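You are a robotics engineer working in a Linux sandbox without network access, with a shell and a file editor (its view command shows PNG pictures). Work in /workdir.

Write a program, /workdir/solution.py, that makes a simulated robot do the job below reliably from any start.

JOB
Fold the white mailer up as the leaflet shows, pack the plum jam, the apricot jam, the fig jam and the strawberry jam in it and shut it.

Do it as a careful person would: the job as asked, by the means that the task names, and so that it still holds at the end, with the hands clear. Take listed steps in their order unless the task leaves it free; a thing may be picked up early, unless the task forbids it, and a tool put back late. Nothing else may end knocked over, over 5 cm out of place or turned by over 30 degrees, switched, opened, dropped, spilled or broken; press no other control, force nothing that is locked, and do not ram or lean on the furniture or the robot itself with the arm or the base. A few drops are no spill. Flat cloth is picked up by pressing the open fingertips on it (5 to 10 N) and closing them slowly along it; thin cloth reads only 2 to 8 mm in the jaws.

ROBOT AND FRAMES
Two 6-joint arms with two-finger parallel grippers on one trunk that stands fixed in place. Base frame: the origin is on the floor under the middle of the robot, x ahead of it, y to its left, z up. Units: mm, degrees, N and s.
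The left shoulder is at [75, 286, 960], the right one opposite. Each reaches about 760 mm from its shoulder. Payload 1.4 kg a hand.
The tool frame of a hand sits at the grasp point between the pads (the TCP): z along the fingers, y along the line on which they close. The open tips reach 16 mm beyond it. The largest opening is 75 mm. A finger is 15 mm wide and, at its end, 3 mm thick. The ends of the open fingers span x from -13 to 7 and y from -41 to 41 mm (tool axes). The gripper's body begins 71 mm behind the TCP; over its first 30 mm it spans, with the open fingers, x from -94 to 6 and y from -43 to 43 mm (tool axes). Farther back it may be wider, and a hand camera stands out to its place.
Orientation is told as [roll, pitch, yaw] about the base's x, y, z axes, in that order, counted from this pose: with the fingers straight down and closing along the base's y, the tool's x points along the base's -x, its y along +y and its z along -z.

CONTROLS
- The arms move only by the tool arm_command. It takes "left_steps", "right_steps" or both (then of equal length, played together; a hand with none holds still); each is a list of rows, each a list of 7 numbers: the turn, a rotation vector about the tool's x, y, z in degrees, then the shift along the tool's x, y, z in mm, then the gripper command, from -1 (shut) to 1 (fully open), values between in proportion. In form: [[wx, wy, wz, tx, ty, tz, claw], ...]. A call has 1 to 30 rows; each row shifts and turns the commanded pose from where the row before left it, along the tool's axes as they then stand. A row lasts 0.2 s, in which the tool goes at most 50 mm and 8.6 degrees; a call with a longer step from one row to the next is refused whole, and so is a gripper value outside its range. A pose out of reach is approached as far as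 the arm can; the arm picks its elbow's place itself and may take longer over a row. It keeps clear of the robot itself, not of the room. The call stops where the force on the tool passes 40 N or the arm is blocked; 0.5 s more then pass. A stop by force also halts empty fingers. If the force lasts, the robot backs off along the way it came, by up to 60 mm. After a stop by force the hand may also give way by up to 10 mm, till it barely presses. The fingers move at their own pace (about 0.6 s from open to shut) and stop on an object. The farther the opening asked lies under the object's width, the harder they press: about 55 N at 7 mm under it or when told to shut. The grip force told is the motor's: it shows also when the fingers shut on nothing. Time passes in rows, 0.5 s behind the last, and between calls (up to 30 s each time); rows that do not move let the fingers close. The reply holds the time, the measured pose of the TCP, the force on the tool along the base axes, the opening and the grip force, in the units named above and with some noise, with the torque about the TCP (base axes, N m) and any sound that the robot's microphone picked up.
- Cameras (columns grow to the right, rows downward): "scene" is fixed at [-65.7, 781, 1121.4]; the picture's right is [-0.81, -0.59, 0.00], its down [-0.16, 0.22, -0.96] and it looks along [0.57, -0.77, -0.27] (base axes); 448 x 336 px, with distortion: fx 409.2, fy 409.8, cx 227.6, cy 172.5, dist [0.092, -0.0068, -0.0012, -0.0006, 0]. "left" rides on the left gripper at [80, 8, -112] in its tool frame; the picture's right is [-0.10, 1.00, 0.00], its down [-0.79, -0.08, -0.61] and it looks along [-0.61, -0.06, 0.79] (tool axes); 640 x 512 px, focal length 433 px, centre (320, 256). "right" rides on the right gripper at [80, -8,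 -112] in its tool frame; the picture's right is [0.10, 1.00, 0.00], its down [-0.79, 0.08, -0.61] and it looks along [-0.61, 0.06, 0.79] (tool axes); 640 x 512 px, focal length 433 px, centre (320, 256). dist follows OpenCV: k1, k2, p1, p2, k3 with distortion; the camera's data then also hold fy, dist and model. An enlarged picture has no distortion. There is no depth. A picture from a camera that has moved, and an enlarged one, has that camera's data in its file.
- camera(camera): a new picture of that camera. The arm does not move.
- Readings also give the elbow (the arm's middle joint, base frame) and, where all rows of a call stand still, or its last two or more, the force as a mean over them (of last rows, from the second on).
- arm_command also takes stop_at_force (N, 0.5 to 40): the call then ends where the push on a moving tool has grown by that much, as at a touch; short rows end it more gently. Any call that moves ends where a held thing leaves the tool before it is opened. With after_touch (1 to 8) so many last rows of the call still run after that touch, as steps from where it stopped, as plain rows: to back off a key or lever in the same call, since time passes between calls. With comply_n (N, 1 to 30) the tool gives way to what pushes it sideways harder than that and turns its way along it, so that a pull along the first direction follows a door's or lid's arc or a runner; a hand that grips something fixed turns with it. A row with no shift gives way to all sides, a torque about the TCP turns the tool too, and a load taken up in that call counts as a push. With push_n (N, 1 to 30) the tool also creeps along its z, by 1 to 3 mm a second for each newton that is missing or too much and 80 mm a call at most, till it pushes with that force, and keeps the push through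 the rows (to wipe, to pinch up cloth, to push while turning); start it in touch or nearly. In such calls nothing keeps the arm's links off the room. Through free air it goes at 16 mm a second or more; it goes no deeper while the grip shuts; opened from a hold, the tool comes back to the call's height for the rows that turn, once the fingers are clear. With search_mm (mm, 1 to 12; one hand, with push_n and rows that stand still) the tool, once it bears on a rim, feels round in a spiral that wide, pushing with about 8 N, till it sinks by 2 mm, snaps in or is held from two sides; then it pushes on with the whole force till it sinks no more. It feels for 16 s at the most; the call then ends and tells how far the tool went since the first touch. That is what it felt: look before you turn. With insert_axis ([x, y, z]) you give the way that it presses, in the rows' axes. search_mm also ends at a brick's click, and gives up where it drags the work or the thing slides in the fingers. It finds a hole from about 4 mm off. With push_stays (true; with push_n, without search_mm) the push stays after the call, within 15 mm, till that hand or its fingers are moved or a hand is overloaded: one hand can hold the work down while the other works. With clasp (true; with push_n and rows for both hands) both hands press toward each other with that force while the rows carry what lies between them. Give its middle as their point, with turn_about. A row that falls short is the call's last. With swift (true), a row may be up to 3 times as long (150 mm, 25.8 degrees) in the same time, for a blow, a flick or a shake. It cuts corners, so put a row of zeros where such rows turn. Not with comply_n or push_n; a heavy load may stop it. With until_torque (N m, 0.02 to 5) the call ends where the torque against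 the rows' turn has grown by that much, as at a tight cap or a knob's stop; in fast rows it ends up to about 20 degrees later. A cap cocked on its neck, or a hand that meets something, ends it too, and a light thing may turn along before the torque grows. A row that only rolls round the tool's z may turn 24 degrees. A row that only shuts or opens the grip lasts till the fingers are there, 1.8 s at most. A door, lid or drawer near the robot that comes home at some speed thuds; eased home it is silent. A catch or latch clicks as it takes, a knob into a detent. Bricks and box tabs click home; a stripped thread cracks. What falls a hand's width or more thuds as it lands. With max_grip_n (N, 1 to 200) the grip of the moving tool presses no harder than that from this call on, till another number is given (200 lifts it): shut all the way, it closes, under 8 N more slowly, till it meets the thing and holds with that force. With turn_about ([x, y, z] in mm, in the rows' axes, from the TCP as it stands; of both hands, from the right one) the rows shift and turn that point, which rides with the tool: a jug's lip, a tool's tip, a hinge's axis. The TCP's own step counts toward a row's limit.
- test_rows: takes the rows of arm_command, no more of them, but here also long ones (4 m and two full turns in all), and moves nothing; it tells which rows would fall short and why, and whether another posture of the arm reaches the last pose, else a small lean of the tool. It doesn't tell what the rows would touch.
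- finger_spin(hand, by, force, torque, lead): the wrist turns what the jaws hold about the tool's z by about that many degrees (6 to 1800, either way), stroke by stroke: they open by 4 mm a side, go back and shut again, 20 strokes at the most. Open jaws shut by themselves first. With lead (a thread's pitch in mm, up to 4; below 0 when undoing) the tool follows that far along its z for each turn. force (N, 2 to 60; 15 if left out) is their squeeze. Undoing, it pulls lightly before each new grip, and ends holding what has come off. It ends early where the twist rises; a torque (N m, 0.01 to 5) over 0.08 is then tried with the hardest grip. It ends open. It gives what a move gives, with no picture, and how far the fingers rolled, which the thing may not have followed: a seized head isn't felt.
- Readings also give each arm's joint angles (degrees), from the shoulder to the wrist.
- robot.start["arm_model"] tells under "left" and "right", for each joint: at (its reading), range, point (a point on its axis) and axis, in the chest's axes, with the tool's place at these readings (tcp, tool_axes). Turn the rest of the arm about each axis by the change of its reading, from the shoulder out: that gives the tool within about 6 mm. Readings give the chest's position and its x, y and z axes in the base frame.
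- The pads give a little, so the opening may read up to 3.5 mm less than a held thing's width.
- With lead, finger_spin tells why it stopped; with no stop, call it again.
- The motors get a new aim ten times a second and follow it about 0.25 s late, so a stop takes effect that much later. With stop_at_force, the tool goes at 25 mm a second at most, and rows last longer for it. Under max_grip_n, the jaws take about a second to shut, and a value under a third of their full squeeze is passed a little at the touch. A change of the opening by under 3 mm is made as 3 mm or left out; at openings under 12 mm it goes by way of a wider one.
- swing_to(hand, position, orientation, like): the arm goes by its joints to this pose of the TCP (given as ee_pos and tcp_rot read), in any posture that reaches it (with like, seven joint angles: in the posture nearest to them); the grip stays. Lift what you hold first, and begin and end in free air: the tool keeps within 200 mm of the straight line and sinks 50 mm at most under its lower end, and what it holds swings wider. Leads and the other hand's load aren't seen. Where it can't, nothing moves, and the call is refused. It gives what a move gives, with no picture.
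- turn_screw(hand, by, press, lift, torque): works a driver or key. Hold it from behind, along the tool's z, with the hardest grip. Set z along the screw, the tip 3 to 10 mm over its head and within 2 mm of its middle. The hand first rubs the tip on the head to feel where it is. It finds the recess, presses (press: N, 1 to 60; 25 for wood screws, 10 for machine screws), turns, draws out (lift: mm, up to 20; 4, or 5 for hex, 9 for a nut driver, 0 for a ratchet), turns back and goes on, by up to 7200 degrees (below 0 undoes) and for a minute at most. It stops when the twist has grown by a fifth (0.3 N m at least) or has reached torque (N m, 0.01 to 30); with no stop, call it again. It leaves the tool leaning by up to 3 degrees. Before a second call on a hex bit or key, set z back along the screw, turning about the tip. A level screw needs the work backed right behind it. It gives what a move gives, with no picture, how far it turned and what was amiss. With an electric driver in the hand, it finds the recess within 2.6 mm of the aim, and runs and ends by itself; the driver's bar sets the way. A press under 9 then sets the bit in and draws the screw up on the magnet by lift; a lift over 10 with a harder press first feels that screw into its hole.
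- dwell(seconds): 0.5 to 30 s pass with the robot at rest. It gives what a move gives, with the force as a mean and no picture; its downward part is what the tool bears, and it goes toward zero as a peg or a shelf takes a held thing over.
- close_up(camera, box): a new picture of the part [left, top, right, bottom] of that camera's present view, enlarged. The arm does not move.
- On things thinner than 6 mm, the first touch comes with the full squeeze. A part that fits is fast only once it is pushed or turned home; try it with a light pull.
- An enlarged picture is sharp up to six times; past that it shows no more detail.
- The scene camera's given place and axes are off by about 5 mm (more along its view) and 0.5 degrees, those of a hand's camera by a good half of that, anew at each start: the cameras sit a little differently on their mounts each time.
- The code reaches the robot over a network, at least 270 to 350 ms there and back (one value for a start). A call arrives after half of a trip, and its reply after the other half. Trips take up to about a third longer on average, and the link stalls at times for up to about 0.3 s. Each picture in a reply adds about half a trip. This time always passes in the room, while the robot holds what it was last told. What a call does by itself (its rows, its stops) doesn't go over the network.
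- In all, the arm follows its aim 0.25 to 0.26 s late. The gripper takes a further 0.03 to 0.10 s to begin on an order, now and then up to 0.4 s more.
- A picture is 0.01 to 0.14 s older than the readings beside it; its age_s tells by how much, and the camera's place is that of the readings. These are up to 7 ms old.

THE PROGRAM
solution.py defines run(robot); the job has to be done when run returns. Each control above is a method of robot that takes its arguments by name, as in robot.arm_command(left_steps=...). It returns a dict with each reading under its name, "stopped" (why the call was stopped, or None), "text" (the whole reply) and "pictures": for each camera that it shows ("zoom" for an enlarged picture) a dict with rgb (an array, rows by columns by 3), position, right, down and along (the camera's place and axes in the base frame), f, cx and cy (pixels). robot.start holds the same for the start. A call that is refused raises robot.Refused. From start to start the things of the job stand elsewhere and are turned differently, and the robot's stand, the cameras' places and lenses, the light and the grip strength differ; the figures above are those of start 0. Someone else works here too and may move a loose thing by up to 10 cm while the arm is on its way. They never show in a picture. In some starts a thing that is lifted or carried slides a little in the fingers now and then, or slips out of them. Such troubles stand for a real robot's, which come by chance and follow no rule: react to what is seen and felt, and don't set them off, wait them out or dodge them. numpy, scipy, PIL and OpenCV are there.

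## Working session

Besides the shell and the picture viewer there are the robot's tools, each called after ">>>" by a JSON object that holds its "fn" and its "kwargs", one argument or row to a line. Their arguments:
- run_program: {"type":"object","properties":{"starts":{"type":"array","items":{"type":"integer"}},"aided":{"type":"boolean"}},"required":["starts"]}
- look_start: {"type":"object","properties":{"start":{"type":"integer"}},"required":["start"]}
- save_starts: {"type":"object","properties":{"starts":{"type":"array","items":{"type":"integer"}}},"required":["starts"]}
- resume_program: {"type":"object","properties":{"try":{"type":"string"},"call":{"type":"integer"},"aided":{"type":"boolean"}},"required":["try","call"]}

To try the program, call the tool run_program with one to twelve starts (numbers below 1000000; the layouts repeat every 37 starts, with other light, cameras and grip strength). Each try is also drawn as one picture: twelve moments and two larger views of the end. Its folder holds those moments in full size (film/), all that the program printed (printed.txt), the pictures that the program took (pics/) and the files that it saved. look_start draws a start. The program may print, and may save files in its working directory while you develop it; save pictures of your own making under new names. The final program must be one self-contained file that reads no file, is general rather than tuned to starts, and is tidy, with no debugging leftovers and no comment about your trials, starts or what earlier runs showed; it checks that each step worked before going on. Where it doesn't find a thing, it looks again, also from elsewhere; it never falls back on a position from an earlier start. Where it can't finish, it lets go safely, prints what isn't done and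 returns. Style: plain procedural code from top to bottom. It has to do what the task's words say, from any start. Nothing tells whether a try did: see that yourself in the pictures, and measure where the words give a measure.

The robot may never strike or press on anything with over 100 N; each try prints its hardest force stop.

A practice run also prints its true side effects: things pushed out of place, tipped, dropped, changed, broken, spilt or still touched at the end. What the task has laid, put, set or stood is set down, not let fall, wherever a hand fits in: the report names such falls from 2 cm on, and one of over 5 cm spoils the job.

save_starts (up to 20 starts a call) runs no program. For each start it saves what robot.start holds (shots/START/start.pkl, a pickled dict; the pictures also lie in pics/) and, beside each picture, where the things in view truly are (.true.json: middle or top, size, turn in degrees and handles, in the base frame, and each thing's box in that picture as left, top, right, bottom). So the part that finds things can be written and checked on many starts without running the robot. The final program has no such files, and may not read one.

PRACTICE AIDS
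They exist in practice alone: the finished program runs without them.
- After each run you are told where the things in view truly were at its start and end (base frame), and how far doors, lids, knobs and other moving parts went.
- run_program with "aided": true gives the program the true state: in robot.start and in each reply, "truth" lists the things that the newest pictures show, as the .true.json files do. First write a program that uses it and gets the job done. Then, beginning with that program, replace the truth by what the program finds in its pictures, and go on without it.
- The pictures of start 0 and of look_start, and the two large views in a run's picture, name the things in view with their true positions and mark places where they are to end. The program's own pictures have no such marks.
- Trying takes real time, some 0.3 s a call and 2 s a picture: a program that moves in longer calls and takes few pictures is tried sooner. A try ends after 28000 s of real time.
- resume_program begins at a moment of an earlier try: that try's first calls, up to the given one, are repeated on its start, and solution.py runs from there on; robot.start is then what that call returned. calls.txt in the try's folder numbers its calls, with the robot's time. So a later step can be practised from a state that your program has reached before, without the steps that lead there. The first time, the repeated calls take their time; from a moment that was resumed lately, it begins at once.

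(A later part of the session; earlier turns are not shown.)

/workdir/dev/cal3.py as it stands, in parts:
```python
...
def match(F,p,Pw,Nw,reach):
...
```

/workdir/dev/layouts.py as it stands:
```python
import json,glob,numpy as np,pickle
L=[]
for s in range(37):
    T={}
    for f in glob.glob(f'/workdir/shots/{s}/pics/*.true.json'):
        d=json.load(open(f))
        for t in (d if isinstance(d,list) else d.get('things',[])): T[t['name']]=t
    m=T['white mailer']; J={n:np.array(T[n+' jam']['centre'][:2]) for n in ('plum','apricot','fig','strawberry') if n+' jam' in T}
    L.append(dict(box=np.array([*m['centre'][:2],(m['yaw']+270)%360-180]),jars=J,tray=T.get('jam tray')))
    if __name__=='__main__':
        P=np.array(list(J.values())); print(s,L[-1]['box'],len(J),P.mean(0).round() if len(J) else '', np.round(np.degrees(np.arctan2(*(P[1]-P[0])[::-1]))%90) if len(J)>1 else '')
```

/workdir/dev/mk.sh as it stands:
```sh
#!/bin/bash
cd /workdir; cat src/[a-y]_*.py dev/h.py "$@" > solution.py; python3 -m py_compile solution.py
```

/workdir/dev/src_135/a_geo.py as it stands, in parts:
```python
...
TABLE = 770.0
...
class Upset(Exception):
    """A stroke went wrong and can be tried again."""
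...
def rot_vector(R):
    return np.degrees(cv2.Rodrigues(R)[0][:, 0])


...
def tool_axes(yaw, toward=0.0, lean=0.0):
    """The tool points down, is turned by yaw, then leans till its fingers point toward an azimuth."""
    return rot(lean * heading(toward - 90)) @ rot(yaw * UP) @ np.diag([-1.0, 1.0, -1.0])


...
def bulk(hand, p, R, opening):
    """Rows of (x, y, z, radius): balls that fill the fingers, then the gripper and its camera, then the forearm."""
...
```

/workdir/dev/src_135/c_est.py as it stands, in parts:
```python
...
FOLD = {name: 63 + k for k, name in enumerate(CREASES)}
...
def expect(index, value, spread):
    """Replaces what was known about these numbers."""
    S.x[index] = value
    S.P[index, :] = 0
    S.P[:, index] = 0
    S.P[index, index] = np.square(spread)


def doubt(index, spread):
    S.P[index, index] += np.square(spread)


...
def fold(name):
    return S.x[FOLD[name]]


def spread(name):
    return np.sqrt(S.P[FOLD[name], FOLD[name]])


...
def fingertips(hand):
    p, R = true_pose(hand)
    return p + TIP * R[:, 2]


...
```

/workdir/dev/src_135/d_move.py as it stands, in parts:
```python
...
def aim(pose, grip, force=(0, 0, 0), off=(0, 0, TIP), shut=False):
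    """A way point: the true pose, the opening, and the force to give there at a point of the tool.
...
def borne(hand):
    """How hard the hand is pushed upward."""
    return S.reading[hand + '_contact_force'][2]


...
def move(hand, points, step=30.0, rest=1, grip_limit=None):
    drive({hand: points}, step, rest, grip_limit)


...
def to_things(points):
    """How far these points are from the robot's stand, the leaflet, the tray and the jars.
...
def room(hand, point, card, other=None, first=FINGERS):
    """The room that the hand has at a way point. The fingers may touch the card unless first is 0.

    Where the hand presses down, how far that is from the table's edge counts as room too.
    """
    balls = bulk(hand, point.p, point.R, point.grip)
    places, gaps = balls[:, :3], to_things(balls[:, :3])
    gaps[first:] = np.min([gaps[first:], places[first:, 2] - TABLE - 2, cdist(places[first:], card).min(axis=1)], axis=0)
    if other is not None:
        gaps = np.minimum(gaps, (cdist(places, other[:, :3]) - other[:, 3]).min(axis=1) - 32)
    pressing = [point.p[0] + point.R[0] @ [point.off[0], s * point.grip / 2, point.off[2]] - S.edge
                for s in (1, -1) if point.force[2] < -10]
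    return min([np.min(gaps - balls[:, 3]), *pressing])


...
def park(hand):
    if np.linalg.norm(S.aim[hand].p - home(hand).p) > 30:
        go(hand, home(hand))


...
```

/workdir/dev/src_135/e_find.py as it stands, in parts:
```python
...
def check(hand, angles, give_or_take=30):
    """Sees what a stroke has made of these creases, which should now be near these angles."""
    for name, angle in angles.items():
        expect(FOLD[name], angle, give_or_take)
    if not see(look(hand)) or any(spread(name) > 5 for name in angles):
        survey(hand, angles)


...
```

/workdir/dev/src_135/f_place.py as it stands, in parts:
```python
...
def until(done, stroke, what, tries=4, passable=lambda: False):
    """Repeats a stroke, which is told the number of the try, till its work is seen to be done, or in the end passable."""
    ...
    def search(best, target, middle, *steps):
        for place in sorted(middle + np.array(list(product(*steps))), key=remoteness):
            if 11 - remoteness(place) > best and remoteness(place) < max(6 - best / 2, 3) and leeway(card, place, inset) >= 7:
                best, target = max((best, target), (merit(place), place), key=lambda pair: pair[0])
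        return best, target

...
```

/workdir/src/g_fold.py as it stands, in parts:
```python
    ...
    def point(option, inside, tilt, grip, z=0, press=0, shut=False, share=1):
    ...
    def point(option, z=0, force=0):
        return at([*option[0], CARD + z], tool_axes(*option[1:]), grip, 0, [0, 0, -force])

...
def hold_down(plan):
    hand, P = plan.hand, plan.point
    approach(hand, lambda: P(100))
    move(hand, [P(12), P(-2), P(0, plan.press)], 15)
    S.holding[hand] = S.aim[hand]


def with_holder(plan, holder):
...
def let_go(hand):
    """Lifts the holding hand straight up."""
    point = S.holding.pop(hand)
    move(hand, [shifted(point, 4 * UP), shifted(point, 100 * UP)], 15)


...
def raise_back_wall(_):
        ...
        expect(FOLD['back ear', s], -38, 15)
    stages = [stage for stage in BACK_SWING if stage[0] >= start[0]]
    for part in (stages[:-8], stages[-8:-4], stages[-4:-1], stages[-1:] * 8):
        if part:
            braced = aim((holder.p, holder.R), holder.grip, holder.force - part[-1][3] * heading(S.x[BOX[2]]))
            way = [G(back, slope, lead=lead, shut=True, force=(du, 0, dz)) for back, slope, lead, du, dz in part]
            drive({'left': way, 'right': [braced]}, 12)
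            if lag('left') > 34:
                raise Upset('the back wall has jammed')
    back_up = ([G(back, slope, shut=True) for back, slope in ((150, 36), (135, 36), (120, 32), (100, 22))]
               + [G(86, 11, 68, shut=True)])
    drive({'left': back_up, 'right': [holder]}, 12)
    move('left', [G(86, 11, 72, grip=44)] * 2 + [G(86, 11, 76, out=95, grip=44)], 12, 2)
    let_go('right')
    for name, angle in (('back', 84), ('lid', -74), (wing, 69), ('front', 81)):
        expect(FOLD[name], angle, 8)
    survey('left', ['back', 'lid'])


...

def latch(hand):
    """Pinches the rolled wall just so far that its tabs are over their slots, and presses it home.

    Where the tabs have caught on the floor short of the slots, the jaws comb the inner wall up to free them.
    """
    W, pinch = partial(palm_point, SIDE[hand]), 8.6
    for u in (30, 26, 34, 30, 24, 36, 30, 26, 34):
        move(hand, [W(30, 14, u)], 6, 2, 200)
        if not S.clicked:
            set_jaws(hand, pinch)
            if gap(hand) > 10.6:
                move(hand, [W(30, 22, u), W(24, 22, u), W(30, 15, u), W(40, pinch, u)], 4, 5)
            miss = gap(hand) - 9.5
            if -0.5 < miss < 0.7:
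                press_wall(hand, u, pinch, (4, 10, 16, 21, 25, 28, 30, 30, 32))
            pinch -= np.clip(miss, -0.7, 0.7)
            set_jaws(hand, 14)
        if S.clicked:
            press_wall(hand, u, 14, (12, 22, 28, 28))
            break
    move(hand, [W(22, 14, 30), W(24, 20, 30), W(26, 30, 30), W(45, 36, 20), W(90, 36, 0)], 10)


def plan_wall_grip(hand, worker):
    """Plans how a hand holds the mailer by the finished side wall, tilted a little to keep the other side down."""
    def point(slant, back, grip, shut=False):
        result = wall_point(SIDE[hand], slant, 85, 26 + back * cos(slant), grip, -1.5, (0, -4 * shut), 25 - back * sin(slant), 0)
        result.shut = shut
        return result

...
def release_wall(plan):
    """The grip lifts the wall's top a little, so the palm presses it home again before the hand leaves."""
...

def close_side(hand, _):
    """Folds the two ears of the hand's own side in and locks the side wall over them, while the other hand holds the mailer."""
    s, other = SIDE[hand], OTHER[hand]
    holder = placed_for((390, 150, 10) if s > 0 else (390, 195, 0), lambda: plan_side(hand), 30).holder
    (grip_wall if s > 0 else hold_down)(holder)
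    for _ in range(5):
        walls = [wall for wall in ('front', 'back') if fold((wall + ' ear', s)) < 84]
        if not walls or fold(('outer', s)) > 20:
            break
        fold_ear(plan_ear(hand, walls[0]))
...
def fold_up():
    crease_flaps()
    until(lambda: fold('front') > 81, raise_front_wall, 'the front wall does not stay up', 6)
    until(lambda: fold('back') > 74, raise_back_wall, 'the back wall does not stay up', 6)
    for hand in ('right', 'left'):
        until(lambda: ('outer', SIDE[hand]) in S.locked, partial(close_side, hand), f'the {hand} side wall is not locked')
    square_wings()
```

>>> {"fn": "resume_program", "kwargs": {
  "try": "135_start307",
  "call": 230,
  "aided": true
}}

```text
start 307: the program ran to its end; ended at 649 s after 3 calls; force stops 0; side effects: jam box left dust is still touched; picture: runs/136_start307/film.png
truly, at the start (base frame, mm): white mailer middle [433.0, 265.0, 771.0], turned -68.0 degrees; plum jam middle [564.0, -121.0, 799.0], turned 106.0 degrees; white mailer inside top [437.0, 266.0, 773.0], turned -68.0 degrees; apricot jam middle [559.0, -42.0, 799.0], turned 82.0 degrees; fig jam middle [479.0, -47.0, 799.0], turned 106.0 degrees; strawberry jam middle [484.0, -127.0, 799.0], turned 82.0 degrees; white mailer front wall middle [351.0, 232.0, 771.0], turned to 0.0 degrees (shut 90.0, open 0.0); white mailer right front ear middle [393.0, 130.0, 771.0], turned to -0.0 degrees (shut 90.0, open 0.0); white mailer left front ear middle [311.0, 335.0, 771.0], turned to -0.0 degrees (shut 90.0, open 0.0); white mailer right outer wall middle [478.0, 153.0, 771.0], turned to -0.0 degrees (shut 90.0, open 0.0); white mailer right wall top middle [490.0, 121.0, 771.0], turned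 to -0.0 degrees (shut 90.0, open 0.0); white mailer left outer wall middle [389.0, 376.0, 771.0], turned to -0.0 degrees (shut 90.0, open 0.0); white mailer right inner wall middle [503.0, 89.0, 771.0], turned to 0.0 degrees (shut 90.0, open 0.0); white mailer left wall top middle [377.0, 409.0, 771.0], turned to 0.0 degrees (shut 90.0, open 0.0); white mailer back wall middle [516.0, 298.0, 771.0], turned to -0.0 degrees (shut 90.0, open 0.0); white mailer right back ear middle [556.0, 194.0, 771.0], turned to -0.0 degrees (shut 90.0, open 0.0)
truly, at the end (base frame, mm): white mailer middle [216.0, 105.0, 749.0], turned -73.0 degrees; plum jam middle [564.0, -122.0, 799.0], turned 106.0 degrees; white mailer inside top [219.0, 106.0, 752.0], turned -73.0 degrees; apricot jam middle [559.0, -42.0, 799.0], turned 82.0 degrees; fig jam middle [479.0, -47.0, 799.0], turned 106.0 degrees; strawberry jam middle [484.0, -127.0, 799.0], turned 82.0 degrees; white mailer left lid wing middle [333.0, 246.0, 821.0], turned to 43.7 degrees (shut 90.0, open 0.0); white mailer back wall middle [296.0, 132.0, 777.0], turned to -2.3 degrees (shut 90.0, open 0.0); white mailer lid middle [369.0, 158.0, 816.0], turned to 17.0 degrees (shut 90.0, open 0.0); white mailer left back ear middle [263.0, 237.0, 766.0], turned to 0.8 degrees (shut 90.0, open 0.0); white mailer right lid wing middle [378.0, 84.0, 843.0], turned to 93.1 degrees (shut 90.0, open 0.0); white mailer tuck flap middle [406.0, 175.0, 874.0], turned to 69.8 degrees (shut 90.0, open 0.0); white mailer right back ear middle [327.0, 26.0, 787.0], turned to 0.5 degrees (shut 90.0, open 0.0); white mailer left outer wall middle [181.0, 220.0, 738.0], turned to -0.7 degrees (shut 90.0, open 0.0); white mailer right outer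 wall middle [250.0, -9.0, 761.0], turned to 0.6 degrees (shut 90.0, open 0.0); white mailer right wall top middle [260.0, -42.0, 764.0], turned to -0.6 degrees (shut 90.0, open 0.0)
truly, parts that move: white mailer front wall turns from 90 (shut) to 0 (open) degrees: 0 at the start, 0 to 157.6 on the way, 88.8 at the end; white mailer right front ear turns from 90 (shut) to 0 (open) degrees: -0 at the start, -58.9 to 0.8 on the way, -34.4 at the end; white mailer left front ear turns from 90 (shut) to 0 (open) degrees: -0 at the start, -58.9 to 0.1 on the way, -34.5 at the end; white mailer right outer wall turns from 90 (shut) to 0 (open) degrees: -0 at the start, -0.1 to 2.4 on the way, 0.6 at the end; white mailer right wall top turns from 90 (shut) to 0 (open) degrees: -0 at the start, -0.8 to -0 on the way, -0.6 at the end; white mailer left outer wall turns from 90 (shut) to 0 (open) degrees: -0 at the start, -1 to 0.1 on the way, -0.7 at the end; white mailer right inner wall turns from 90 (shut) to 0 (open) degrees: 0 at the start, 0 to 48.1 on the way, 16.9 at the end; white mailer left wall top turns from 90 (shut) to 0 (open) degrees: 0 at the start, -0.7 to 0.8 on the way, -0.6 at the end
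clock: 646.8
left_ee_pos: [324.7, 264.4, 833.1]
left_tcp_rot: [-48.4, -33.7, 15.8]
left_contact_force: [-3.4, 4.4, 9.1]
left_ft_torque: [-0.25, 0.71, -0.34]
left_finger_gap: 2.0
left_finger_force: 49.8
left_joint angles: [-20.4, 5.2, 0.0, 154.5, -8.7, 39.2, -6.1]
left_elbow: [101.1, 314.7, 1223.0]
right_ee_pos: [313.3, 142.9, 808.3]
right_tcp_rot: [-1.7, -31.8, 4.7]
right_contact_force: [-1.9, -1.6, -0.1]
right_ft_torque: [-0.04, 0.03, 0.0]
right_finger_gap: 70.0
right_finger_force: 0.0
right_joint angles: [65.4, 52.2, 0.0, 69.6, 43.0, 118.3, 57.3]
right_elbow: [154.9, -92.0, 1121.9]
left joints allow a turn about the tool's z of: [110.0, -130.0]
right joints allow a turn about the tool's z of: [60.0, -180.0]
chest position: [-0.1, 0.0, 960.1]
chest axes: [[1.0, 0.0, 0.0002], [0.0, 1.0, 0.0], [-0.0002, 0.0, 1.0]]
{'name': 'white mailer', 'centre': [216.0, 105.0, 750.0], 'size': [176.0, 115.0, 3.0], 'yaw': -73.0, 'tilt': 19, 'foot_top_z': [722.0, 777.0]}
{'name': 'white mailer back wall', 'centre': [296.0, 132.0, 777.0], 'moves': 'turns', 'axis': [0.29, -0.95, 0.09], 'pivot': [268.0, 123.0, 768.0], 'now': -2.3, 'shut_open': [90.0, 0.0]}
{'name': 'white mailer lid', 'centre': [369.0, 158.0, 816.0], 'moves': 'turns', 'axis': [0.29, -0.95, 0.09], 'pivot': [325.0, 142.0, 785.0], 'now': 17.1, 'shut_open': [90.0, 0.0]}
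{'name': 'white mailer front wall', 'centre': [153.0, 87.0, 761.0], 'moves': 'turns', 'axis': [-0.29, 0.95, -0.09], 'pivot': [164.0, 88.0, 731.0], 'now': 88.8, 'shut_open': [90.0, 0.0]}
```

```bash
cd /workdir; sed -n '/^FINGERS/,/^def /p;/^def bulk(/,/^def /p' src/*.py | head -50; grep -n "BULK\|BALLS" src/*.py | head; cat > solution.py <<'E'
import numpy as np
from scipy.spatial.transform import Rotation as Ro
def run(robot):
    r = robot.start
    R = Ro.from_euler('xyz', r['right_tcp_rot'], degrees=True).as_matrix() @ np.diag([-1, 1, -1.0])
    def t(d):
        a = robot.test_rows(right_steps=[[0, 0, 0, *(R.T @ np.array(d, float)).tolist(), 0.87]])
        return a['text'].replace('\n', ' | ')[:330]
    print(t([0, 0, -35]))
    for dy in (0, -40, -80, 40):
        for dx in (-10, 0, 8, 16, 24, 32):
            print(dx, dy, t([dx, dy, -35])[:110])
E
```

```text
FINGERS = 2 * len(FINGER_BALLS)


def joints_for(hand, p, R):
def bulk(hand, p, R, opening):
    """Rows of (x, y, z, radius): balls that fill the fingers, then the gripper and its camera, then the forearm."""
    finger = FINGER_BALLS + [0, opening / 2, 0, 0]
    own = np.r_[finger, finger * [1, -1, 1, 1], BODY_BALLS * [1, SIDE[hand], 1, 1]]
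    elbow, wrist, knuckle = chain(hand, joints_for(hand, p, R)[0])[2][2:5]
    arm = np.r_[np.linspace(knuckle, wrist, 3), np.linspace(wrist, elbow, 7)[1:]]
    return np.r_[np.c_[p + own[:, :3] @ R.T, own[:, 3]], np.c_[arm, np.full(len(arm), 35.0)]]


def outward(hand, point):
src/a_geo.py:78:FINGER_BALLS = np.array([(1, 2, 11, 5), (-4, 3, -3, 8), (-2, 5, -18, 8), (-18, 5, -18, 8), (-6, 9, -38, 12), (-30, 9, -38, 12),
src/a_geo.py:80:BODY_BALLS = np.array([(x, y, -81, 15) for x in (-79, -56, -32, -9) for y in (-28, 0, 28)]
src/a_geo.py:83:FINGERS = 2 * len(FINGER_BALLS)
src/a_geo.py:139:    finger = FINGER_BALLS + [0, opening / 2, 0, 0]
src/a_geo.py:140:    own = np.r_[finger, finger * [1, -1, 1, 1], BODY_BALLS * [1, SIDE[hand], 1, 1]]
```

>>> {"fn": "resume_program", "kwargs": {
  "try": "135_start307",
  "call": 230,
  "aided": true
}}

```text
start 307: the program ran to its end; ended at 657 s after 25 calls; force stops 0; side effects: jam box left dust is still touched; picture: runs/137_start307/film.png
truly, at the start (base frame, mm): white mailer middle [433.0, 265.0, 771.0], turned -68.0 degrees; plum jam middle [564.0, -121.0, 799.0], turned 106.0 degrees; white mailer inside top [437.0, 266.0, 773.0], turned -68.0 degrees; apricot jam middle [559.0, -42.0, 799.0], turned 82.0 degrees; fig jam middle [479.0, -47.0, 799.0], turned 106.0 degrees; strawberry jam middle [484.0, -127.0, 799.0], turned 82.0 degrees; white mailer front wall middle [351.0, 232.0, 771.0], turned to 0.0 degrees (shut 90.0, open 0.0); white mailer right front ear middle [393.0, 130.0, 771.0], turned to -0.0 degrees (shut 90.0, open 0.0); white mailer left front ear middle [311.0, 335.0, 771.0], turned to -0.0 degrees (shut 90.0, open 0.0); white mailer right outer wall middle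 [478.0, 153.0, 771.0], turned to -0.0 degrees (shut 90.0, open 0.0); white mailer right wall top middle [490.0, 121.0, 771.0], turned to -0.0 degrees (shut 90.0, open 0.0); white mailer left outer wall middle [389.0, 376.0, 771.0], turned to -0.0 degrees (shut 90.0, open 0.0); white mailer right inner wall middle [503.0, 89.0, 771.0], turned to 0.0 degrees (shut 90.0, open 0.0); white mailer left wall top middle [377.0, 409.0, 771.0], turned to 0.0 degrees (shut 90.0, open 0.0); white mailer back wall middle [516.0, 298.0, 771.0], turned to -0.0 degrees (shut 90.0, open 0.0); white mailer right back ear middle [556.0, 194.0, 771.0], turned to -0.0 degrees (shut 90.0, open 0.0)
truly, at the end (base frame, mm): white mailer middle [216.0, 105.0, 749.0], turned -73.0 degrees; plum jam middle [564.0, -122.0, 799.0], turned 106.0 degrees; white mailer inside top [219.0, 106.0, 752.0], turned -73.0 degrees; apricot jam middle [559.0, -42.0, 799.0], turned 82.0 degrees; fig jam middle [479.0, -47.0, 799.0], turned 106.0 degrees; strawberry jam middle [484.0, -127.0, 799.0], turned 82.0 degrees; white mailer left lid wing middle [333.0, 246.0, 821.0], turned to 43.6 degrees (shut 90.0, open 0.0); white mailer back wall middle [296.0, 132.0, 777.0], turned to -2.3 degrees (shut 90.0, open 0.0); white mailer lid middle [369.0, 157.0, 816.0], turned to 17.0 degrees (shut 90.0, open 0.0); white mailer left back ear middle [263.0, 237.0, 766.0], turned to 0.8 degrees (shut 90.0, open 0.0); white mailer right lid wing middle [378.0, 83.0, 843.0], turned to 93.1 degrees (shut 90.0, open 0.0); white mailer tuck flap middle [405.0, 174.0, 874.0], turned to 69.8 degrees (shut 90.0, open 0.0); white mailer right back ear middle [326.0, 26.0, 787.0], turned to 0.5 degrees (shut 90.0, open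 0.0); white mailer left outer wall middle [182.0, 220.0, 738.0], turned to -0.7 degrees (shut 90.0, open 0.0); white mailer right outer wall middle [250.0, -9.0, 761.0], turned to 0.6 degrees (shut 90.0, open 0.0); white mailer right wall top middle [260.0, -43.0, 764.0], turned to -0.6 degrees (shut 90.0, open 0.0)
truly, parts that move: white mailer front wall turns from 90 (shut) to 0 (open) degrees: 0 at the start, 0 to 88.8 on the way, 88.8 at the end; white mailer right front ear turns from 90 (shut) to 0 (open) degrees: -0 at the start, -0 to -0 on the way, -0 at the end; white mailer left front ear turns from 90 (shut) to 0 (open) degrees: -0 at the start, -0 to -0 on the way, -0 at the end; white mailer right outer wall turns from 90 (shut) to 0 (open) degrees: -0 at the start, -0 to 0.6 on the way, 0.6 at the end; white mailer right wall top turns from 90 (shut) to 0 (open) degrees: -0 at the start, -0.6 to -0 on the way, -0.6 at the end; white mailer left outer wall turns from 90 (shut) to 0 (open) degrees: -0 at the start, -0.7 to -0 on the way, -0.7 at the end; white mailer right inner wall turns from 90 (shut) to 0 (open) degrees: 0 at the start, 0 to 0 on the way, 0 at the end; white mailer left wall top turns from 90 (shut) to 0 (open) degrees: 0 at the start, 0 to 0 on the way, 0 at the end
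every row is in reach
-10 0 right hand would fall short: row 1 (row 1: the arm would meet the robot's body; short by 36.0 mm and 0.0 degre
0 0 every row is in reach
8 0 every row is in reach
16 0 every row is in reach
24 0 every row is in reach
32 0 every row is in reach
-10 -40 right hand would fall short: row 1 (row 1: the arm would meet the robot's body; short by 54.0 mm and 0.0 degre
0 -40 right hand would fall short: row 1 (row 1: the arm would meet the robot's body; short by 51.0 mm and 0.0 degre
8 -40 every row is in reach
16 -40 every row is in reach
24 -40 every row is in reach
32 -40 every row is in reach
-10 -80 right hand would fall short: row 1 (row 1: the arm would meet the robot's body; short by 88.0 mm and 0.0 degre
0 -80 right hand would fall short: row 1 (row 1: the arm would meet the robot's body; short by 84.0 mm and 0.0 degre
8 -80 every row is in reach
16 -80 every row is in reach
24 -80 every row is in reach
32 -80 every row is in reach
-10 40 right hand would fall short: row 1 (row 1: the arm would meet the robot's body; short by 54.0 mm and 0.0 degre
0 40 right hand would fall short: row 1 (row 1: the arm would meet the robot's body; short by 48.0 mm and 0.0 degre
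8 40 every row is in reach
16 40 every row is in reach
24 40 every row is in reach
32 40 every row is in reach
```

```bash
cd /workdir; sed -n 76,84p src/a_geo.py; cat src/a_geo.py src/b_card.py src/c_est.py src/d_move.py > solution.py; cat >> solution.py <<'E'
def run(robot):
    from scipy.spatial.transform import Rotation as Ro
    np.set_printoptions(precision=0, suppress=True, linewidth=200)
    r = robot.start
    R0 = Ro.from_euler('xyz', r['right_tcp_rot'], degrees=True).as_matrix() @ np.diag([-1, 1, -1.0]); p0 = np.array(r['right_ee_pos'])
    def ok(p, R):
        a = np.array([90, -100, 30.0]); 
        rows = [[0, 0, 0, *(R0.T @ a).tolist(), 0.87], [*rot_vector(R0.T @ R).tolist(), *(R0.T @ (np.array([403, p[1], p[2]]) - p0 - a)).tolist(), 0.87], [0, 0, 0, *(R.T @ (p - [403, p[1], p[2]])).tolist(), 0.87]]
        t = robot.test_rows(right_steps=rows)['text']
        return 'every row' in t, t
    for yaw, toward, lean, z in ((5, 5, 32, 775), (5, 5, 42, 775), (20, 20, 30, 775), (20, 20, 42, 775), (5, 5, 32, 800), (5, 5, 32, 830), (5, 5, 32, 860), (5, 5, 15, 775), (0, 0, 50, 800), (45, 45, 30, 775)):
        R = tool_axes(yaw, toward, lean); lo, hi = 200, 400
        for _ in range(7):
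            m = (lo + hi) / 2; good, t = ok(np.array([m, 60, z]), R)
            if good: hi = m
            else: lo, why = m, t
        b = bulk('right', np.array([hi, 60, z]), R, 70); g = np.maximum(b[:, 0] - 130, b[:, 2] - TABLE - 130) - b[:, 3]; k = np.argsort(g)[:2]
        print((yaw, toward, lean, z), 'limit x', round(hi), 'room', g[k], b[k[0]], b[k[1]], why[40:100])
E
```

```text
SPARE = 5.0    # reach that is never used: a straight elbow may fold the wrong way
TIP = 16.0
FINGER_BALLS = np.array([(1, 2, 11, 5), (-4, 3, -3, 8), (-2, 5, -18, 8), (-18, 5, -18, 8), (-6, 9, -38, 12), (-30, 9, -38, 12),
                         (-8, 12, -55, 14), (-48, 12, -55, 14)], float)
BODY_BALLS = np.array([(x, y, -81, 15) for x in (-79, -56, -32, -9) for y in (-28, 0, 28)]
                      + [(x, y, -82, 11) for x in (-58, -27) for y in (-49, 49)] + [(-44, 0, z, 30) for z in (-115, -150, -185)]
                      + [(15, 3, -133, 8), (45, 6, -126, 8), (80, 8, -112, 19)], float)
FINGERS = 2 * len(FINGER_BALLS)
```

>>> {"fn": "resume_program", "kwargs": {
  "try": "135_start307",
  "call": 230
}}

```text
start 307: the program ran to its end; ended at 674 s after 70 calls; force stops 0; side effects: jam box left dust is still touched; picture: runs/138_start307/film.png
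truly, at the start (base frame, mm): white mailer middle [433.0, 265.0, 771.0], turned -68.0 degrees; plum jam middle [564.0, -121.0, 799.0], turned 106.0 degrees; white mailer inside top [437.0, 266.0, 773.0], turned -68.0 degrees; apricot jam middle [559.0, -42.0, 799.0], turned 82.0 degrees; fig jam middle [479.0, -47.0, 799.0], turned 106.0 degrees; strawberry jam middle [484.0, -127.0, 799.0], turned 82.0 degrees; white mailer front wall middle [351.0, 232.0, 771.0], turned to 0.0 degrees (shut 90.0, open 0.0); white mailer right front ear middle [393.0, 130.0, 771.0], turned to -0.0 degrees (shut 90.0, open 0.0); white mailer left front ear middle [311.0, 335.0, 771.0], turned to -0.0 degrees (shut 90.0, open 0.0); white mailer right outer wall middle [478.0, 153.0, 771.0], turned to -0.0 degrees (shut 90.0, open 0.0); white mailer right wall top middle [490.0, 121.0, 771.0], turned to -0.0 degrees (shut 90.0, open 0.0); white mailer left outer wall middle [389.0, 376.0, 771.0], turned to -0.0 degrees (shut 90.0, open 0.0); white mailer right inner wall middle [503.0, 89.0, 771.0], turned to 0.0 degrees (shut 90.0, open 0.0); white mailer left wall top middle [377.0, 409.0, 771.0], turned to 0.0 degrees (shut 90.0, open 0.0); white mailer back wall middle [516.0, 298.0, 771.0], turned to -0.0 degrees (shut 90.0, open 0.0); white mailer right back ear middle [556.0, 194.0, 771.0], turned to -0.0 degrees (shut 90.0, open 0.0)
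truly, at the end (base frame, mm): white mailer middle [215.0, 105.0, 749.0], turned -74.0 degrees; plum jam middle [564.0, -122.0, 799.0], turned 106.0 degrees; white mailer inside top [219.0, 106.0, 752.0], turned -74.0 degrees; apricot jam middle [559.0, -42.0, 799.0], turned 82.0 degrees; fig jam middle [479.0, -47.0, 799.0], turned 106.0 degrees; strawberry jam middle [484.0, -127.0, 799.0], turned 82.0 degrees; white mailer left lid wing middle [334.0, 245.0, 821.0], turned to 43.6 degrees (shut 90.0, open 0.0); white mailer back wall middle [296.0, 132.0, 777.0], turned to -2.2 degrees (shut 90.0, open 0.0); white mailer lid middle [369.0, 157.0, 816.0], turned to 16.9 degrees (shut 90.0, open 0.0); white mailer left back ear middle [263.0, 237.0, 766.0], turned to 0.8 degrees (shut 90.0, open 0.0); white mailer right lid wing middle [377.0, 83.0, 843.0], turned to 93.1 degrees (shut 90.0, open 0.0); white mailer tuck flap middle [405.0, 173.0, 874.0], turned to 69.8 degrees (shut 90.0, open 0.0); white mailer right back ear middle [326.0, 26.0, 786.0], turned to 0.5 degrees (shut 90.0, open 0.0); white mailer left outer wall middle [182.0, 220.0, 738.0], turned to -0.6 degrees (shut 90.0, open 0.0); white mailer right outer wall middle [249.0, -9.0, 760.0], turned to 0.6 degrees (shut 90.0, open 0.0); white mailer right wall top middle [259.0, -43.0, 764.0], turned to -0.6 degrees (shut 90.0, open 0.0)
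truly, parts that move: white mailer front wall turns from 90 (shut) to 0 (open) degrees: 0 at the start, 0 to 88.8 on the way, 88.8 at the end; white mailer right front ear turns from 90 (shut) to 0 (open) degrees: -0 at the start, -0 to -0 on the way, -0 at the end; white mailer left front ear turns from 90 (shut) to 0 (open) degrees: -0 at the start, -0 to -0 on the way, -0 at the end; white mailer right outer wall turns from 90 (shut) to 0 (open) degrees: -0 at the start, -0 to 0.6 on the way, 0.6 at the end; white mailer right wall top turns from 90 (shut) to 0 (open) degrees: -0 at the start, -0.6 to -0 on the way, -0.6 at the end; white mailer left outer wall turns from 90 (shut) to 0 (open) degrees: -0 at the start, -0.7 to -0 on the way, -0.6 at the end; white mailer right inner wall turns from 90 (shut) to 0 (open) degrees: 0 at the start, 0 to 0 on the way, 0 at the end; white mailer left wall top turns from 90 (shut) to 0 (open) degrees: 0 at the start, 0 to 0 on the way, 0 at the end
(5, 5, 32, 775) limit x 311 room [36. 69.] [185.  41. 828.  19.] [207.  45. 858.   8.] 3: the arm would meet the robot's body; short by 4.0 mm and 
(5, 5, 42, 775) limit x 317 room [35. 60.] [184.  40. 805.  19.] [225.  25. 995.  35.] 3: the arm would meet the robot's body; short by 4.0 mm and 
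(20, 20, 30, 775) limit x 302 room [38. 70.] [187.  10. 832.  19.] [208.  19. 862.   8.] 3: the arm would meet the robot's body; short by 4.0 mm and 
(20, 20, 42, 775) limit x 311 room [38. 55.] [187.   7. 805.  19.] [218.  -3. 990.  35.] 3: the arm would meet the robot's body; short by 3.0 mm and 
(5, 5, 32, 800) limit x 309 room [34. 67.] [183.  41. 853.  19.] [205.  45. 883.   8.] 3: the arm would meet the robot's body; short by 4.0 mm and 
(5, 5, 32, 830) limit x 202 room [-36.   5.] [ 76.  41. 883.  19.] [ 98.  45. 913.   8.] 3: the arm would meet the robot's body; short by 4.0 mm and 
(5, 5, 32, 860) limit x 202 room [-6. 19.] [ 76.  41. 913.  19.] [164.  85. 933.  15.] 3: the arm would meet the robot's body; short by 4.0 mm and 
(5, 5, 15, 775) limit x 281 room [27. 68.] [176.  43. 862.  19.] [206.  47. 885.   8.] 3: the arm would meet the robot's body; short by 4.0 mm and 
(0, 0, 50, 800) limit x 320 room [34. 47.] [183.  52. 811.  19.] [207.  60. 953.  30.] 3: the arm would meet the robot's body; short by 4.0 mm and 
(45, 45, 30, 775) limit x 266 room [34. 60.] [183. -34. 832.  19.] [198. -16. 862.   8.] 3: the arm would meet the robot's body; short by 4.0 mm and
```

```bash
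cd /workdir; python3 - <<'E'
import glob,re,numpy as np
rows=[]
for f in sorted(glob.glob('runs/1[1-3]*_start*/log.txt')):
    L=open(f).read().split('\n')
    for i,l in enumerate(L):
        if l.startswith('==') and 'hold_down' in l:
            e=next((m for m in range(i+1,len(L)) if L[m].startswith('==')),len(L)-1)
            h=l.split('hold_down ')[1][0]
            for x in L[i+1:e]:
                m=re.match(r'  \. \d+\s+'+h+r' \[(.*?)\] F \[(.*?)\]',x)
                if m:
                    p=list(map(float,m[1].split())); F=list(map(float,m[2].split()))
                    if p[2]<40: rows.append((h,p[2],F[2],f)); break
for h in 'lr':
    a=np.array([r[1:3] for r in rows if r[0]==h]); print(h,len(a),np.percentile(a,[0,2,10,50,90,98,100],axis=0).T)
n=0
for f in sorted(glob.glob('runs/1[1-3]*_start*/log.txt')):
    L=open(f).read().split('\n'); t=''
    for l in L:
        if l.startswith('=='): t=l
        if 'out of reach' in l: print(f.split('/')[1],t[:70],l.strip()[:32]); n+=1
E
grep -n "def true_pose" -A8 src/c_est.py; grep -n "def fingertips" -A6 src/*.py; grep -n "def look" -A12 src/c_est.py; grep -n "clicked" src/*.py; grep -n "hold_down\|to_things" src/*.py
```

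```text
l 95 [[-2. -2. -1.  0.  1.  1.  2.]
 [12. 15. 16. 19. 22. 24. 25.]]
r 48 [[-7.   -7.   -7.   -5.   -4.   -3.   -3.  ]
 [21.   21.94 23.   24.   26.   26.   26.  ]]
111_start270 == 215 t593 hold_down r 14 [(-23, -5), 0, 0, 30] [347. 201.  22.] !! 227 left hand out of reach, a
111_start270 == 215 t593 hold_down r 14 [(-23, -5), 0, 0, 30] [347. 201.  22.] !! 228 left hand out of reach, a
111_start271 == 489 t1299 reopen_lid [415. 121.  47.] !! UPSET 497 a way point is out 
111_start271 == 499 t1325 shut_lid 2 [419. 122.  47.] !! UPSET 501 a way point is out 
111_start271 == 503 t1331 shut_lid 3 [419. 122.  47.] !! UPSET 505 a way point is out 
111_start271 == 507 t1337 shut_lid 4 [419. 122.  46.] !! UPSET 509 a way point is out 
111_start271 == 511 t1343 shut_lid 5 [419. 122.  46.] !! UPSET 513 a way point is out 
111_start271 == 516 t1352 shut_lid 6 [418. 123.  47.] !! UPSET 518 a way point is out 
111_start273 == 332 t933 latch left [399. 205.   3.] !! 336 left hand out of reach, a
132_start279 == 333 t936 latch left [397. 200.   4.] !! 337 left hand out of reach, a
132_start280 == 330 t933 fold_ear l 13 [1, 10, 0, 44] [393. 214.   5.] !! 333 left hand out of reach, a
132_start280 == 333 t940 recover [396. 216.   4.] !! 334 left hand out of reach, a
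132_start282 == 350 t981 latch left [401. 194.   5.] !! 354 left hand out of reach, a
133_start54 == 269 t759 latch right [399. 220.  -2.] !! 275 right hand out of reach, 
133_start58 == 338 t945 fold_ear l 13 [1, 10, 0, 44] [393. 215.   5.] !! 341 left hand out of reach, a
133_start58 == 341 t952 recover [398. 217.   4.] !! 342 left hand out of reach, a
66:def true_pose(hand):
67-    q = read_joints(hand)
68-    return chain(hand, q + joint_error(S.x, hand, gravity(hand, q), S.way[hand]))[:2]
69-
70-
71-def fingertips(hand):
72-    p, R = true_pose(hand)
73-    return p + TIP * R[:, 2]
74-
src/c_est.py:71:def fingertips(hand):
src/c_est.py-72-    p, R = true_pose(hand)
src/c_est.py-73-    return p + TIP * R[:, 2]
src/c_est.py-74-
src/c_est.py-75-
src/c_est.py-76-def gap(hand):
src/c_est.py-77-    return S.reading[hand + '_finger_gap']
165:def look(hand):
166-    return make_view(hand, S.robot.camera(camera=hand)['pictures'][hand])
167-
168-
169-def fit_fingertips(views):
170-    """Finds how the camera sits on its gripper from where the open fingertips show in these views."""
171-    view = views[0]
172-    grey = np.percentile([v.rgb.mean(axis=2) for v in views], 70, axis=0).astype(np.float32)
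173-    tips = np.array([[5.7, s * (view.gap / 2 + 2), 15.6] for s in (1, -1)])
174-    seen = []
175-    for u, v in np.int32(project(view, camera_mount(S.x, view.hand), tips)) - 25:
176-        patch = cv2.resize(grey[v:v + 60, u:u + 50], None, fx=4, fy=4)
177-        dark = patch < (np.percentile(patch[-30:], 10) + np.median(patch[:40])) / 2
src/d_move.py:33:    S.clicked |= 'click' in reply['text']
src/g_fold.py:385:    clicked = S.clicked
src/g_fold.py:389:            if S.clicked != clicked or felt(hand) > 32 or gap(hand) < 8.45:
src/g_fold.py:403:        if not S.clicked:
src/g_fold.py:412:        if S.clicked:
src/g_fold.py:474:    S.clicked = False
src/g_fold.py:477:    clicked, parts = S.clicked, ['front', 'back', *((part, s) for part in ('front ear', 'back ear', 'outer', 'top', 'inner'))]
src/g_fold.py:478:    for name in parts if clicked else ():
src/g_fold.py:480:    for name, sprung in (('outer', 45), ('top', 37), ('inner', 75)) if not clicked else ():
src/g_fold.py:488:    if clicked and fold(('outer', s)) > 82:
src/h_pack.py:292:    S.free, S.carrying, S.clicked, S.pushed, S.extra_pinch = SEATS, False, False, False, 0
src/d_move.py:172:def to_things(points):
src/d_move.py:192:    places, gaps = balls[:, :3], to_things(balls[:, :3])
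src/f_place.py:46:    return min(to_things(moved_with(card, place)).min(), place[0] - S.edge - inset + 8)
src/g_fold.py:182:def hold_down(plan):
src/g_fold.py:220:    hold_down(plan.holder)
src/g_fold.py:265:    hold_down(plan.holder)
src/g_fold.py:466:    (grip_wall if s > 0 else hold_down)(holder)
src/h_pack.py:79:    gaps = np.minimum(to_things(spots), cdist(spots, card_points(S.x)).min(axis=1) - 30)
```

```bash
cd /workdir; python3 - <<'E'
import re
def sub(f,a,b):
    s=open(f).read(); assert s.count(a)==1,(f,a,s.count(a)); open(f,'w').write(s.replace(a,b))
sub('src/d_move.py','''    Where the hand presses down, how far that is from the table's edge counts as room too.
    """
    balls = bulk(hand, point.p, point.R, point.grip)
    places, gaps = balls[:, :3], to_things(balls[:, :3])
''','''    The robot keeps its hands out of a zone round its stand. Where the hand presses down, how far that is from the
    table's edge counts as room too.
    """
    balls = bulk(hand, point.p, point.R, point.grip)
    places = balls[:, :3]
    gaps = np.minimum(to_things(places), np.maximum(places[:, 0] - 167, places[:, 2] - TABLE - 86))
''')
sub('src/g_fold.py','''    move(hand, [P(12), P(-2), P(0, plan.press)], 15)
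    S.holding[hand] = S.aim[hand]
''','''    move(hand, [P(12), P(-2), P(0, plan.press)], 15)
    S.holding[hand] = S.aim[hand]
    check_hold(hand)
''')
sub('src/g_fold.py','''def hold_down(plan):
''','''def check_hold(hand):
    if borne(hand) < 5 or fingertips(hand)[2] > TABLE + CARD + 12:
        raise Upset('the mailer is not held down')


def hold_down(plan):
''')
sub('src/g_fold.py','''                raise Upset('the back wall has jammed')
''','''                raise Upset('the back wall has jammed')
            check_hold('right')
''')
sub('src/g_fold.py','''    latch(hand)
    clicked, parts = S.clicked, ['front', 'back', *((part, s) for part in ('front ear', 'back ear', 'outer', 'top', 'inner'))]
    for name in parts if clicked else ():
        expect(FOLD[name], 90, 1)
    for name, sprung in (('outer', 45), ('top', 37), ('inner', 75)) if not clicked else ():
        expect(FOLD[name, s], sprung, 20)
    park(hand)
    if s > 0:
        release_wall(holder)
    else:
        let_go(other)
    check(other, {('outer', s): fold(('outer', s))})
    if clicked and fold(('outer', s)) > 82:
        for name in parts:
            expect(FOLD[name], 90, 0)
            S.locked.add(name)
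''','''    try:
        latch(hand)
    finally:
        for name in side_parts(s) if S.clicked else ():
            expect(FOLD[name], 90, 1)
        for name, sprung in (('outer', 45), ('top', 37), ('inner', 75)) if not S.clicked else ():
            expect(FOLD[name, s], sprung, 20)
        doubt(FOLD['outer', s], 30)
    park(hand)
    if s > 0:
        release_wall(holder)
    else:
        let_go(other)
    check(other, {('outer', s): fold(('outer', s))})


def lock_side(hand):
    """Works on a side till its wall has clicked and is then seen to stand by itself; one that is not locked springs open."""
    s = SIDE[hand]

    def stands(least):
        return fold(('outer', s)) > least and spread(('outer', s)) <= 5

    until(lambda: S.clicked and stands(82), partial(close_side, hand), f'the {hand} side wall is not locked', 4,
          lambda: stands(86) and fold(('inner', s)) > 84)
    for name in side_parts(s):
        expect(FOLD[name], 90, 0)
        S.locked.add(name)
''')
sub('src/g_fold.py','''def close_side(hand, _):
''','''def side_parts(s):
    return ['front', 'back', *((part, s) for part in ('front ear', 'back ear', 'outer', 'top', 'inner'))]


def close_side(hand, _):
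''')
sub('src/g_fold.py','''        until(lambda: ('outer', SIDE[hand]) in S.locked, partial(close_side, hand), f'the {hand} side wall is not locked')
''','''        lock_side(hand)
''')
E
grep -n "def doubt" -A8 src/c_est.py; grep -n "def expect" -A8 src/c_est.py; cat dev/dry.py | cut -c1-220; python3 - <<'E'
import glob,re,numpy as np
rows=[]
for f in sorted(glob.glob('/workdir/runs/1[1-3]*_start*/log.txt')):
    L=open(f).read().split('\n')
    for i,l in enumerate(L):
        if l.startswith('==') and 'hold_down r' in l:
            e=next((m for m in range(i+1,len(L)) if L[m].startswith('==')),len(L)-1)
            a=[(list(map(float,m[1].split()))[2],list(map(float,m[2].split()))[2]) for x in L[i+1:e] for m in [re.search(r' l \[.* r \[(.*?)\] F \[(.*?)\]',x)] if m]
            if len(a)>=5: rows.append(a[:5])
a=np.array(rows); print(a.shape); print(np.percentile(a[...,0],[0,50,100],axis=0)); print(np.percentile(a[...,1],[0,5,50,100],axis=0))
E
```

```text
28:def doubt(index, spread):
29-    S.P[index, index] += np.square(spread)
30-
31-
32-def folds(x):
33-    return {name: x[k] for name, k in FOLD.items()}
34-
35-
36-def fold(name):
20:def expect(index, value, spread):
21-    """Replaces what was known about these numbers."""
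22-    S.x[index] = value
23-    S.P[index, :] = 0
24-    S.P[:, index] = 0
25-    S.P[index, index] = np.square(spread)
26-
27-
28-def doubt(index, spread):
"""dry run on the layouts against a fake robot that goes where it is told"""
import sys,os,time,numpy as np
sys.path.insert(0,'/workdir/dev')
from layouts import L
from scipy.spatial.transform import Rotation as Ro
src=open('/workdir/solution.py').read(); os.chdir('/tmp'); exec(src)
LOG=open('/dev/null','w') if not os.environ.get('V') else sys.stdout
st=checkpoint=lambda *a,**k: None
class Fake:
    Refused=KeyError
    def __init__(s):
        s.start=dict(text='',pictures=dict(scene={}),left_ee_pos=[266,68,984],right_ee_pos=[238,-486,983])
        for h in SIDE: s.start.update({h+'_tcp_rot':[0,0,0],h+'_finger_gap':75,h+'_contact_force':[0,0,0],h+'_ft_torque':[0,0,0],h+'_finger_force':8,h+'_joint angles':[0,0,0,90,0,0,0]})
        s.t=0
    def arm_command(s,**k):
        s.t+=1.1+.2*max([len(v) for v in k.values() if isinstance(v,list)]+[0])
        r=dict(s.start,stopped=None,text='click',clock=s.t)
        for h in SIDE:
            a=S.aim[h]; r[h+'_ee_pos']=a.p; r[h+'_tcp_rot']=Ro.from_matrix(a.R@tool_axes(0)).as_euler('xyz',degrees=True); r[h+'_finger_gap']=a.grip
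        return r
    swing_to=arm_command
look=lambda h: None
def see(v):
    for n,k in FOLD.items(): expect(k,92 if 'ear' in n[0] and fold(n)==80 else fold(n),0)
    return True
lids_in=lambda v,m,*a,**k: [np.array(m[:2],float)]
lid_near=lambda v,p: p.copy()
def find_jars():
    if S.pushed:
        az=(np.degrees(np.arctan2(S.tray[1][1,0],S.tray[1][0,0]))+75)%90-75; S.jars=[j+30*heading(az)[:2] for j in S.jars]; OUT.append(f'PUSH{az:.0f}')
def look_round():
    l=L[K]; S.x[BOX]=l['box']; c=card_points(S.x)[:,0]; S.edge=EDGE.get(K,c.min()+float(os.environ.get('E',30))); S.far=max(c.max()+25,S.edge+445); S.jars=list(l['jars'].values()); find_tray()
EDGE={0: 236, 1: 186, 2: 286, 3: 286, 4: 336, 5: 286, 6: 286, 7: 236, 8: 336, 9: 286, 10: 236, 11: 286, 12: 186, 13: 336, 14: 186, 15: 236, 16: 336, 17: 336, 18: 186, 19: 236, 20: 336, 21: 336, 22: 336, 23: 286, 24: 236,
OUT=[]
def note(n):
    def f(*a,**k):
        p=[x for x in a if isinstance(x,SimpleNamespace)]
        if n in('drag','slide'): OUT.append('>'+'s'*(n=='slide')+','.join(f'{v:.0f}' for v in a[0]))
        elif n=='recover': OUT.append('RECOVER')
        elif p and p[0].score<5: OUT.append(f"{n[:6]}{p[0].hand[0]}{nm(a[1]) if len(a)>1 else ''}:{p[0].score:.0f}")
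    return f
check_lid=lambda: None
for n in 'slide drag lift_flap fold_flap press_flap hold_down grip_wall fold_ear roll_over recover'.split(): _wrap(n,note(n))
_wrap('plan_jar',None,lambda r,*a: r.score<5 and OUT.append(f'jar:{r.score:.0f}'))
_wrap('shut_lid',lambda *a: OUT.append(f'lid:{plan_lid().score:.0f}'),lambda *a: expect(FOLD['lid'],90,0))
def _dr(ways,step=30,*a,**k):
    W={h:between(S.aim[h],p,step) for h,p in ways.items()}
    for h,P in W.items():
        o=OTHER[h]
        for i,p in enumerate(P[::2]):
            b=bulks(h,[p]); ob=bulks(o,[W[o][min(2*i,len(W[o])-1)] if o in W else S.aim[o]])
            d=(cdist(b[:,:3],ob[:,:3])-b[:,3:]-ob[:,3]).min(); t=(to_things(b[:,:3])-b[:,3]).min()
            if d<34 or t<-3:
                OUT.append(f"[{[f.name for f in traceback.extract_stack() if f.name not in('g','<lambda>','_dr','move','stroke','_safe')][-1]} {h[0]} {'hands' if d<34 else f'thing{t:.0f}'}]") if True else 0; break
_wrap('drive',_dr)
for K in map(int,sys.argv[1:] if __name__=='__main__' else []):
    OUT.clear(); t=time.time(); f=Fake(); run(f)
    print(K,f'e{S.edge:.0f} f{S.far:.0f} t{f.t:.0f} cpu{time.time()-t:.0f}',*[o for i,o in enumerate(OUT) if i==0 or o!=OUT[i-1] or o[0]=='>'],flush=True)
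(48, 5, 2)
[[-5. -4. -7. -7. -7.]
 [-1. -2. -4. -5. -5.]
 [ 1.  0. -2. -3. -3.]]
[[22.   20.   19.   19.   19.  ]
 [22.   20.   20.   20.35 20.35]
 [26.   23.   24.   23.   23.  ]
 [28.   27.   27.   26.   26.  ]]
```

```bash
cd /workdir; sed -i 's/^check_lid=lambda: None/check_lid=lambda: None\ncheck_hold=lambda h: None/' dev/dry.py; dev/mk.sh; export OMP_NUM_THREADS=1 OPENBLAS_NUM_THREADS=1; (timeout 280 python3 dev/dry.py 11 27 5 7 10 1 12 2 3 6 9 23 29 33 34 35 36 0 15 > /tmp/dryA.txt 2>&1 &  timeout 280 python3 dev/dry.py 14 18 19 24 25 26 21 17 4 8 13 16 20 22 28 30 31 32 > /tmp/dryB.txt 2>&1; wait); cat /tmp/dryA.txt /tmp/dryB.txt | cut -c1-330
```

```text
11 e286 f743 t1003 cpu26 >350,215,12 >360,185,62 >375,200,15 >375,215,-8 >390,150,10 >400,120,52 lid:10
27 e336 f781 t1072 cpu29 >381,235,-18 >385,260,30 >381,205,69 >405,240,30 [push_tray r thing-9] PUSH-21 >390,215,-15 [fold_ear r thing-3] roll_or:4 >390,150,10 >441,160,37 >441,160,60 lid:10
5 e286 f766 t1007 cpu31 >350,235,12 >360,185,62 >390,200,22 >330,255,7 [fold_ear r thing-4] >390,150,10 >400,100,52 lid:10
7 e236 f687 t1004 cpu58 >335,215,4 >360,205,55 >405,240,30 >330,255,0 >390,150,10 >370,140,52 lid:10
10 e236 f720 t994 cpu8 >350,215,12 >360,185,62 >390,160,22 >390,195,0 [fold_ear r thing-4] >400,100,52 lid:10
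1 e186 f631 t1014 cpu7 >335,195,20 >360,185,62 >375,180,22 >390,195,0 >400,100,52 lid:10
12 e186 f645 t1010 cpu8 >350,215,19 >360,185,62 >390,160,22 >390,195,0 >400,100,52 lid:10
2 e286 f768 t994 cpu9 >350,215,12 >360,185,62 >390,160,22 >390,195,0 >400,100,52 lid:10
3 e286 f769 t1004 cpu10 >365,195,12 >350,215,5 >360,185,62 >390,160,22 >390,195,0 >400,100,52 lid:10
6 e286 f758 t995 cpu8 fold_fl:4 >365,195,12 >360,185,62 >390,160,22 >390,195,0 >400,100,52 lid:10
9 e286 f787 t986 cpu10 >365,195,12 >360,185,62 >390,180,22 >375,195,-7 >400,100,52 lid:10
23 e286 f731 t998 cpu8 >350,215,12 >360,185,62 >390,160,22 >390,195,0 >400,100,52 lid:10
29 e286 f731 t995 cpu8 >350,215,12 >360,185,62 >390,160,22 >375,195,0 >400,100,52 lid:10
33 e286 f773 t992 cpu8 >365,195,12 >360,185,62 >390,160,22 >390,195,0 >400,100,52 lid:10
34 e286 f731 t1008 cpu10 >350,215,12 >360,185,62 >390,160,22 >390,195,-8 >390,150,10 >400,100,52 lid:10
35 e286 f731 t991 cpu8 >350,215,12 >360,185,62 >390,160,22 >375,195,0 >400,100,52 lid:10
36 e286 f747 t1001 cpu8 >350,215,12 >360,185,62 >390,160,22 >390,195,0 >400,100,52 lid:10
0 e236 f681 t998 cpu8 >365,195,12 >360,185,62 >390,160,22 >390,195,0 >400,100,52 lid:10
15 e236 f752 t993 cpu8 >350,215,12 >360,185,62 >390,160,22 >390,195,0 >400,100,52 lid:10
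14 e186 f654 t1006 cpu8 >350,215,12 >360,185,62 >390,160,22 >390,195,0 >400,100,52 lid:10
18 e186 f631 t1002 cpu9 >335,195,20 >360,185,62 >375,180,22 >390,195,0 >400,100,52 lid:10
19 e236 f681 t1009 cpu10 >365,195,12 >350,215,5 >360,185,62 >390,160,22 >375,215,0 >400,100,52 lid:10
24 e236 f681 t985 cpu9 >360,185,62 >390,160,22 >390,195,0 >400,100,52 lid:10
25 e236 f695 t982 cpu11 >360,185,62 >390,160,22 >390,195,0 >400,100,52 lid:10
26 e236 f681 t1003 cpu10 >365,195,12 >360,185,62 >390,160,22 >390,195,0 >400,100,52 lid:10
21 e336 f781 t1026 cpu13 >381,195,12 >381,195,12 >385,200,8 >381,185,62 >390,160,22 >390,215,0 [fold_ear r thing-4] >441,100,52 lid:9
17 e336 f781 t1021 cpu18 >381,235,-18 >385,200,8 >381,185,62 >390,180,22 >390,215,-7 >390,150,10 >441,100,52 lid:9
4 e336 f781 t1024 cpu11 >381,195,12 >381,235,-18 >385,200,8 >381,185,62 >390,160,22 >390,195,0 >441,100,52 lid:9
8 e336 f791 t1034 cpu11 >s381,195 >381,235,-18 >385,200,8 >381,185,62 >390,160,22 >390,195,0 >441,100,52 lid:9
13 e336 f781 t1005 cpu9 fold_fl:3 >381,195,12 >385,200,8 >381,185,62 >390,160,22 >390,195,0 >441,100,52 lid:9
16 e336 f781 t1025 cpu11 >s381,195 >381,235,-18 >385,200,8 >381,185,62 >390,160,22 >390,195,0 >441,100,52 lid:9
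20 e336 f781 t1010 cpu10 >381,235,-18 >385,200,8 >381,185,62 >390,160,22 >390,195,0 >441,100,52 lid:9
22 e336 f781 t1023 cpu10 >381,195,12 >381,235,-18 >385,200,8 >381,185,62 >390,160,22 >390,195,0 >441,100,52 lid:9
28 e336 f781 t1009 cpu9 >381,235,-18 >385,200,8 >381,185,62 >390,160,22 >390,195,0 >441,100,52 lid:9
30 e336 f797 t1021 cpu11 >381,195,12 >381,235,-18 >385,200,8 >381,185,62 >390,160,22 >390,215,0 >441,100,52 lid:9
31 e336 f781 t1002 cpu11 >381,235,-18 >385,200,8 >381,185,62 >390,200,22 >390,195,0 >441,100,52 lid:9
32 e336 f781 t1042 cpu12 >s381,195 >381,195,12 >381,235,-18 >385,200,8 >381,185,62 >390,160,22 >390,195,0 >441,100,52 lid:9
```

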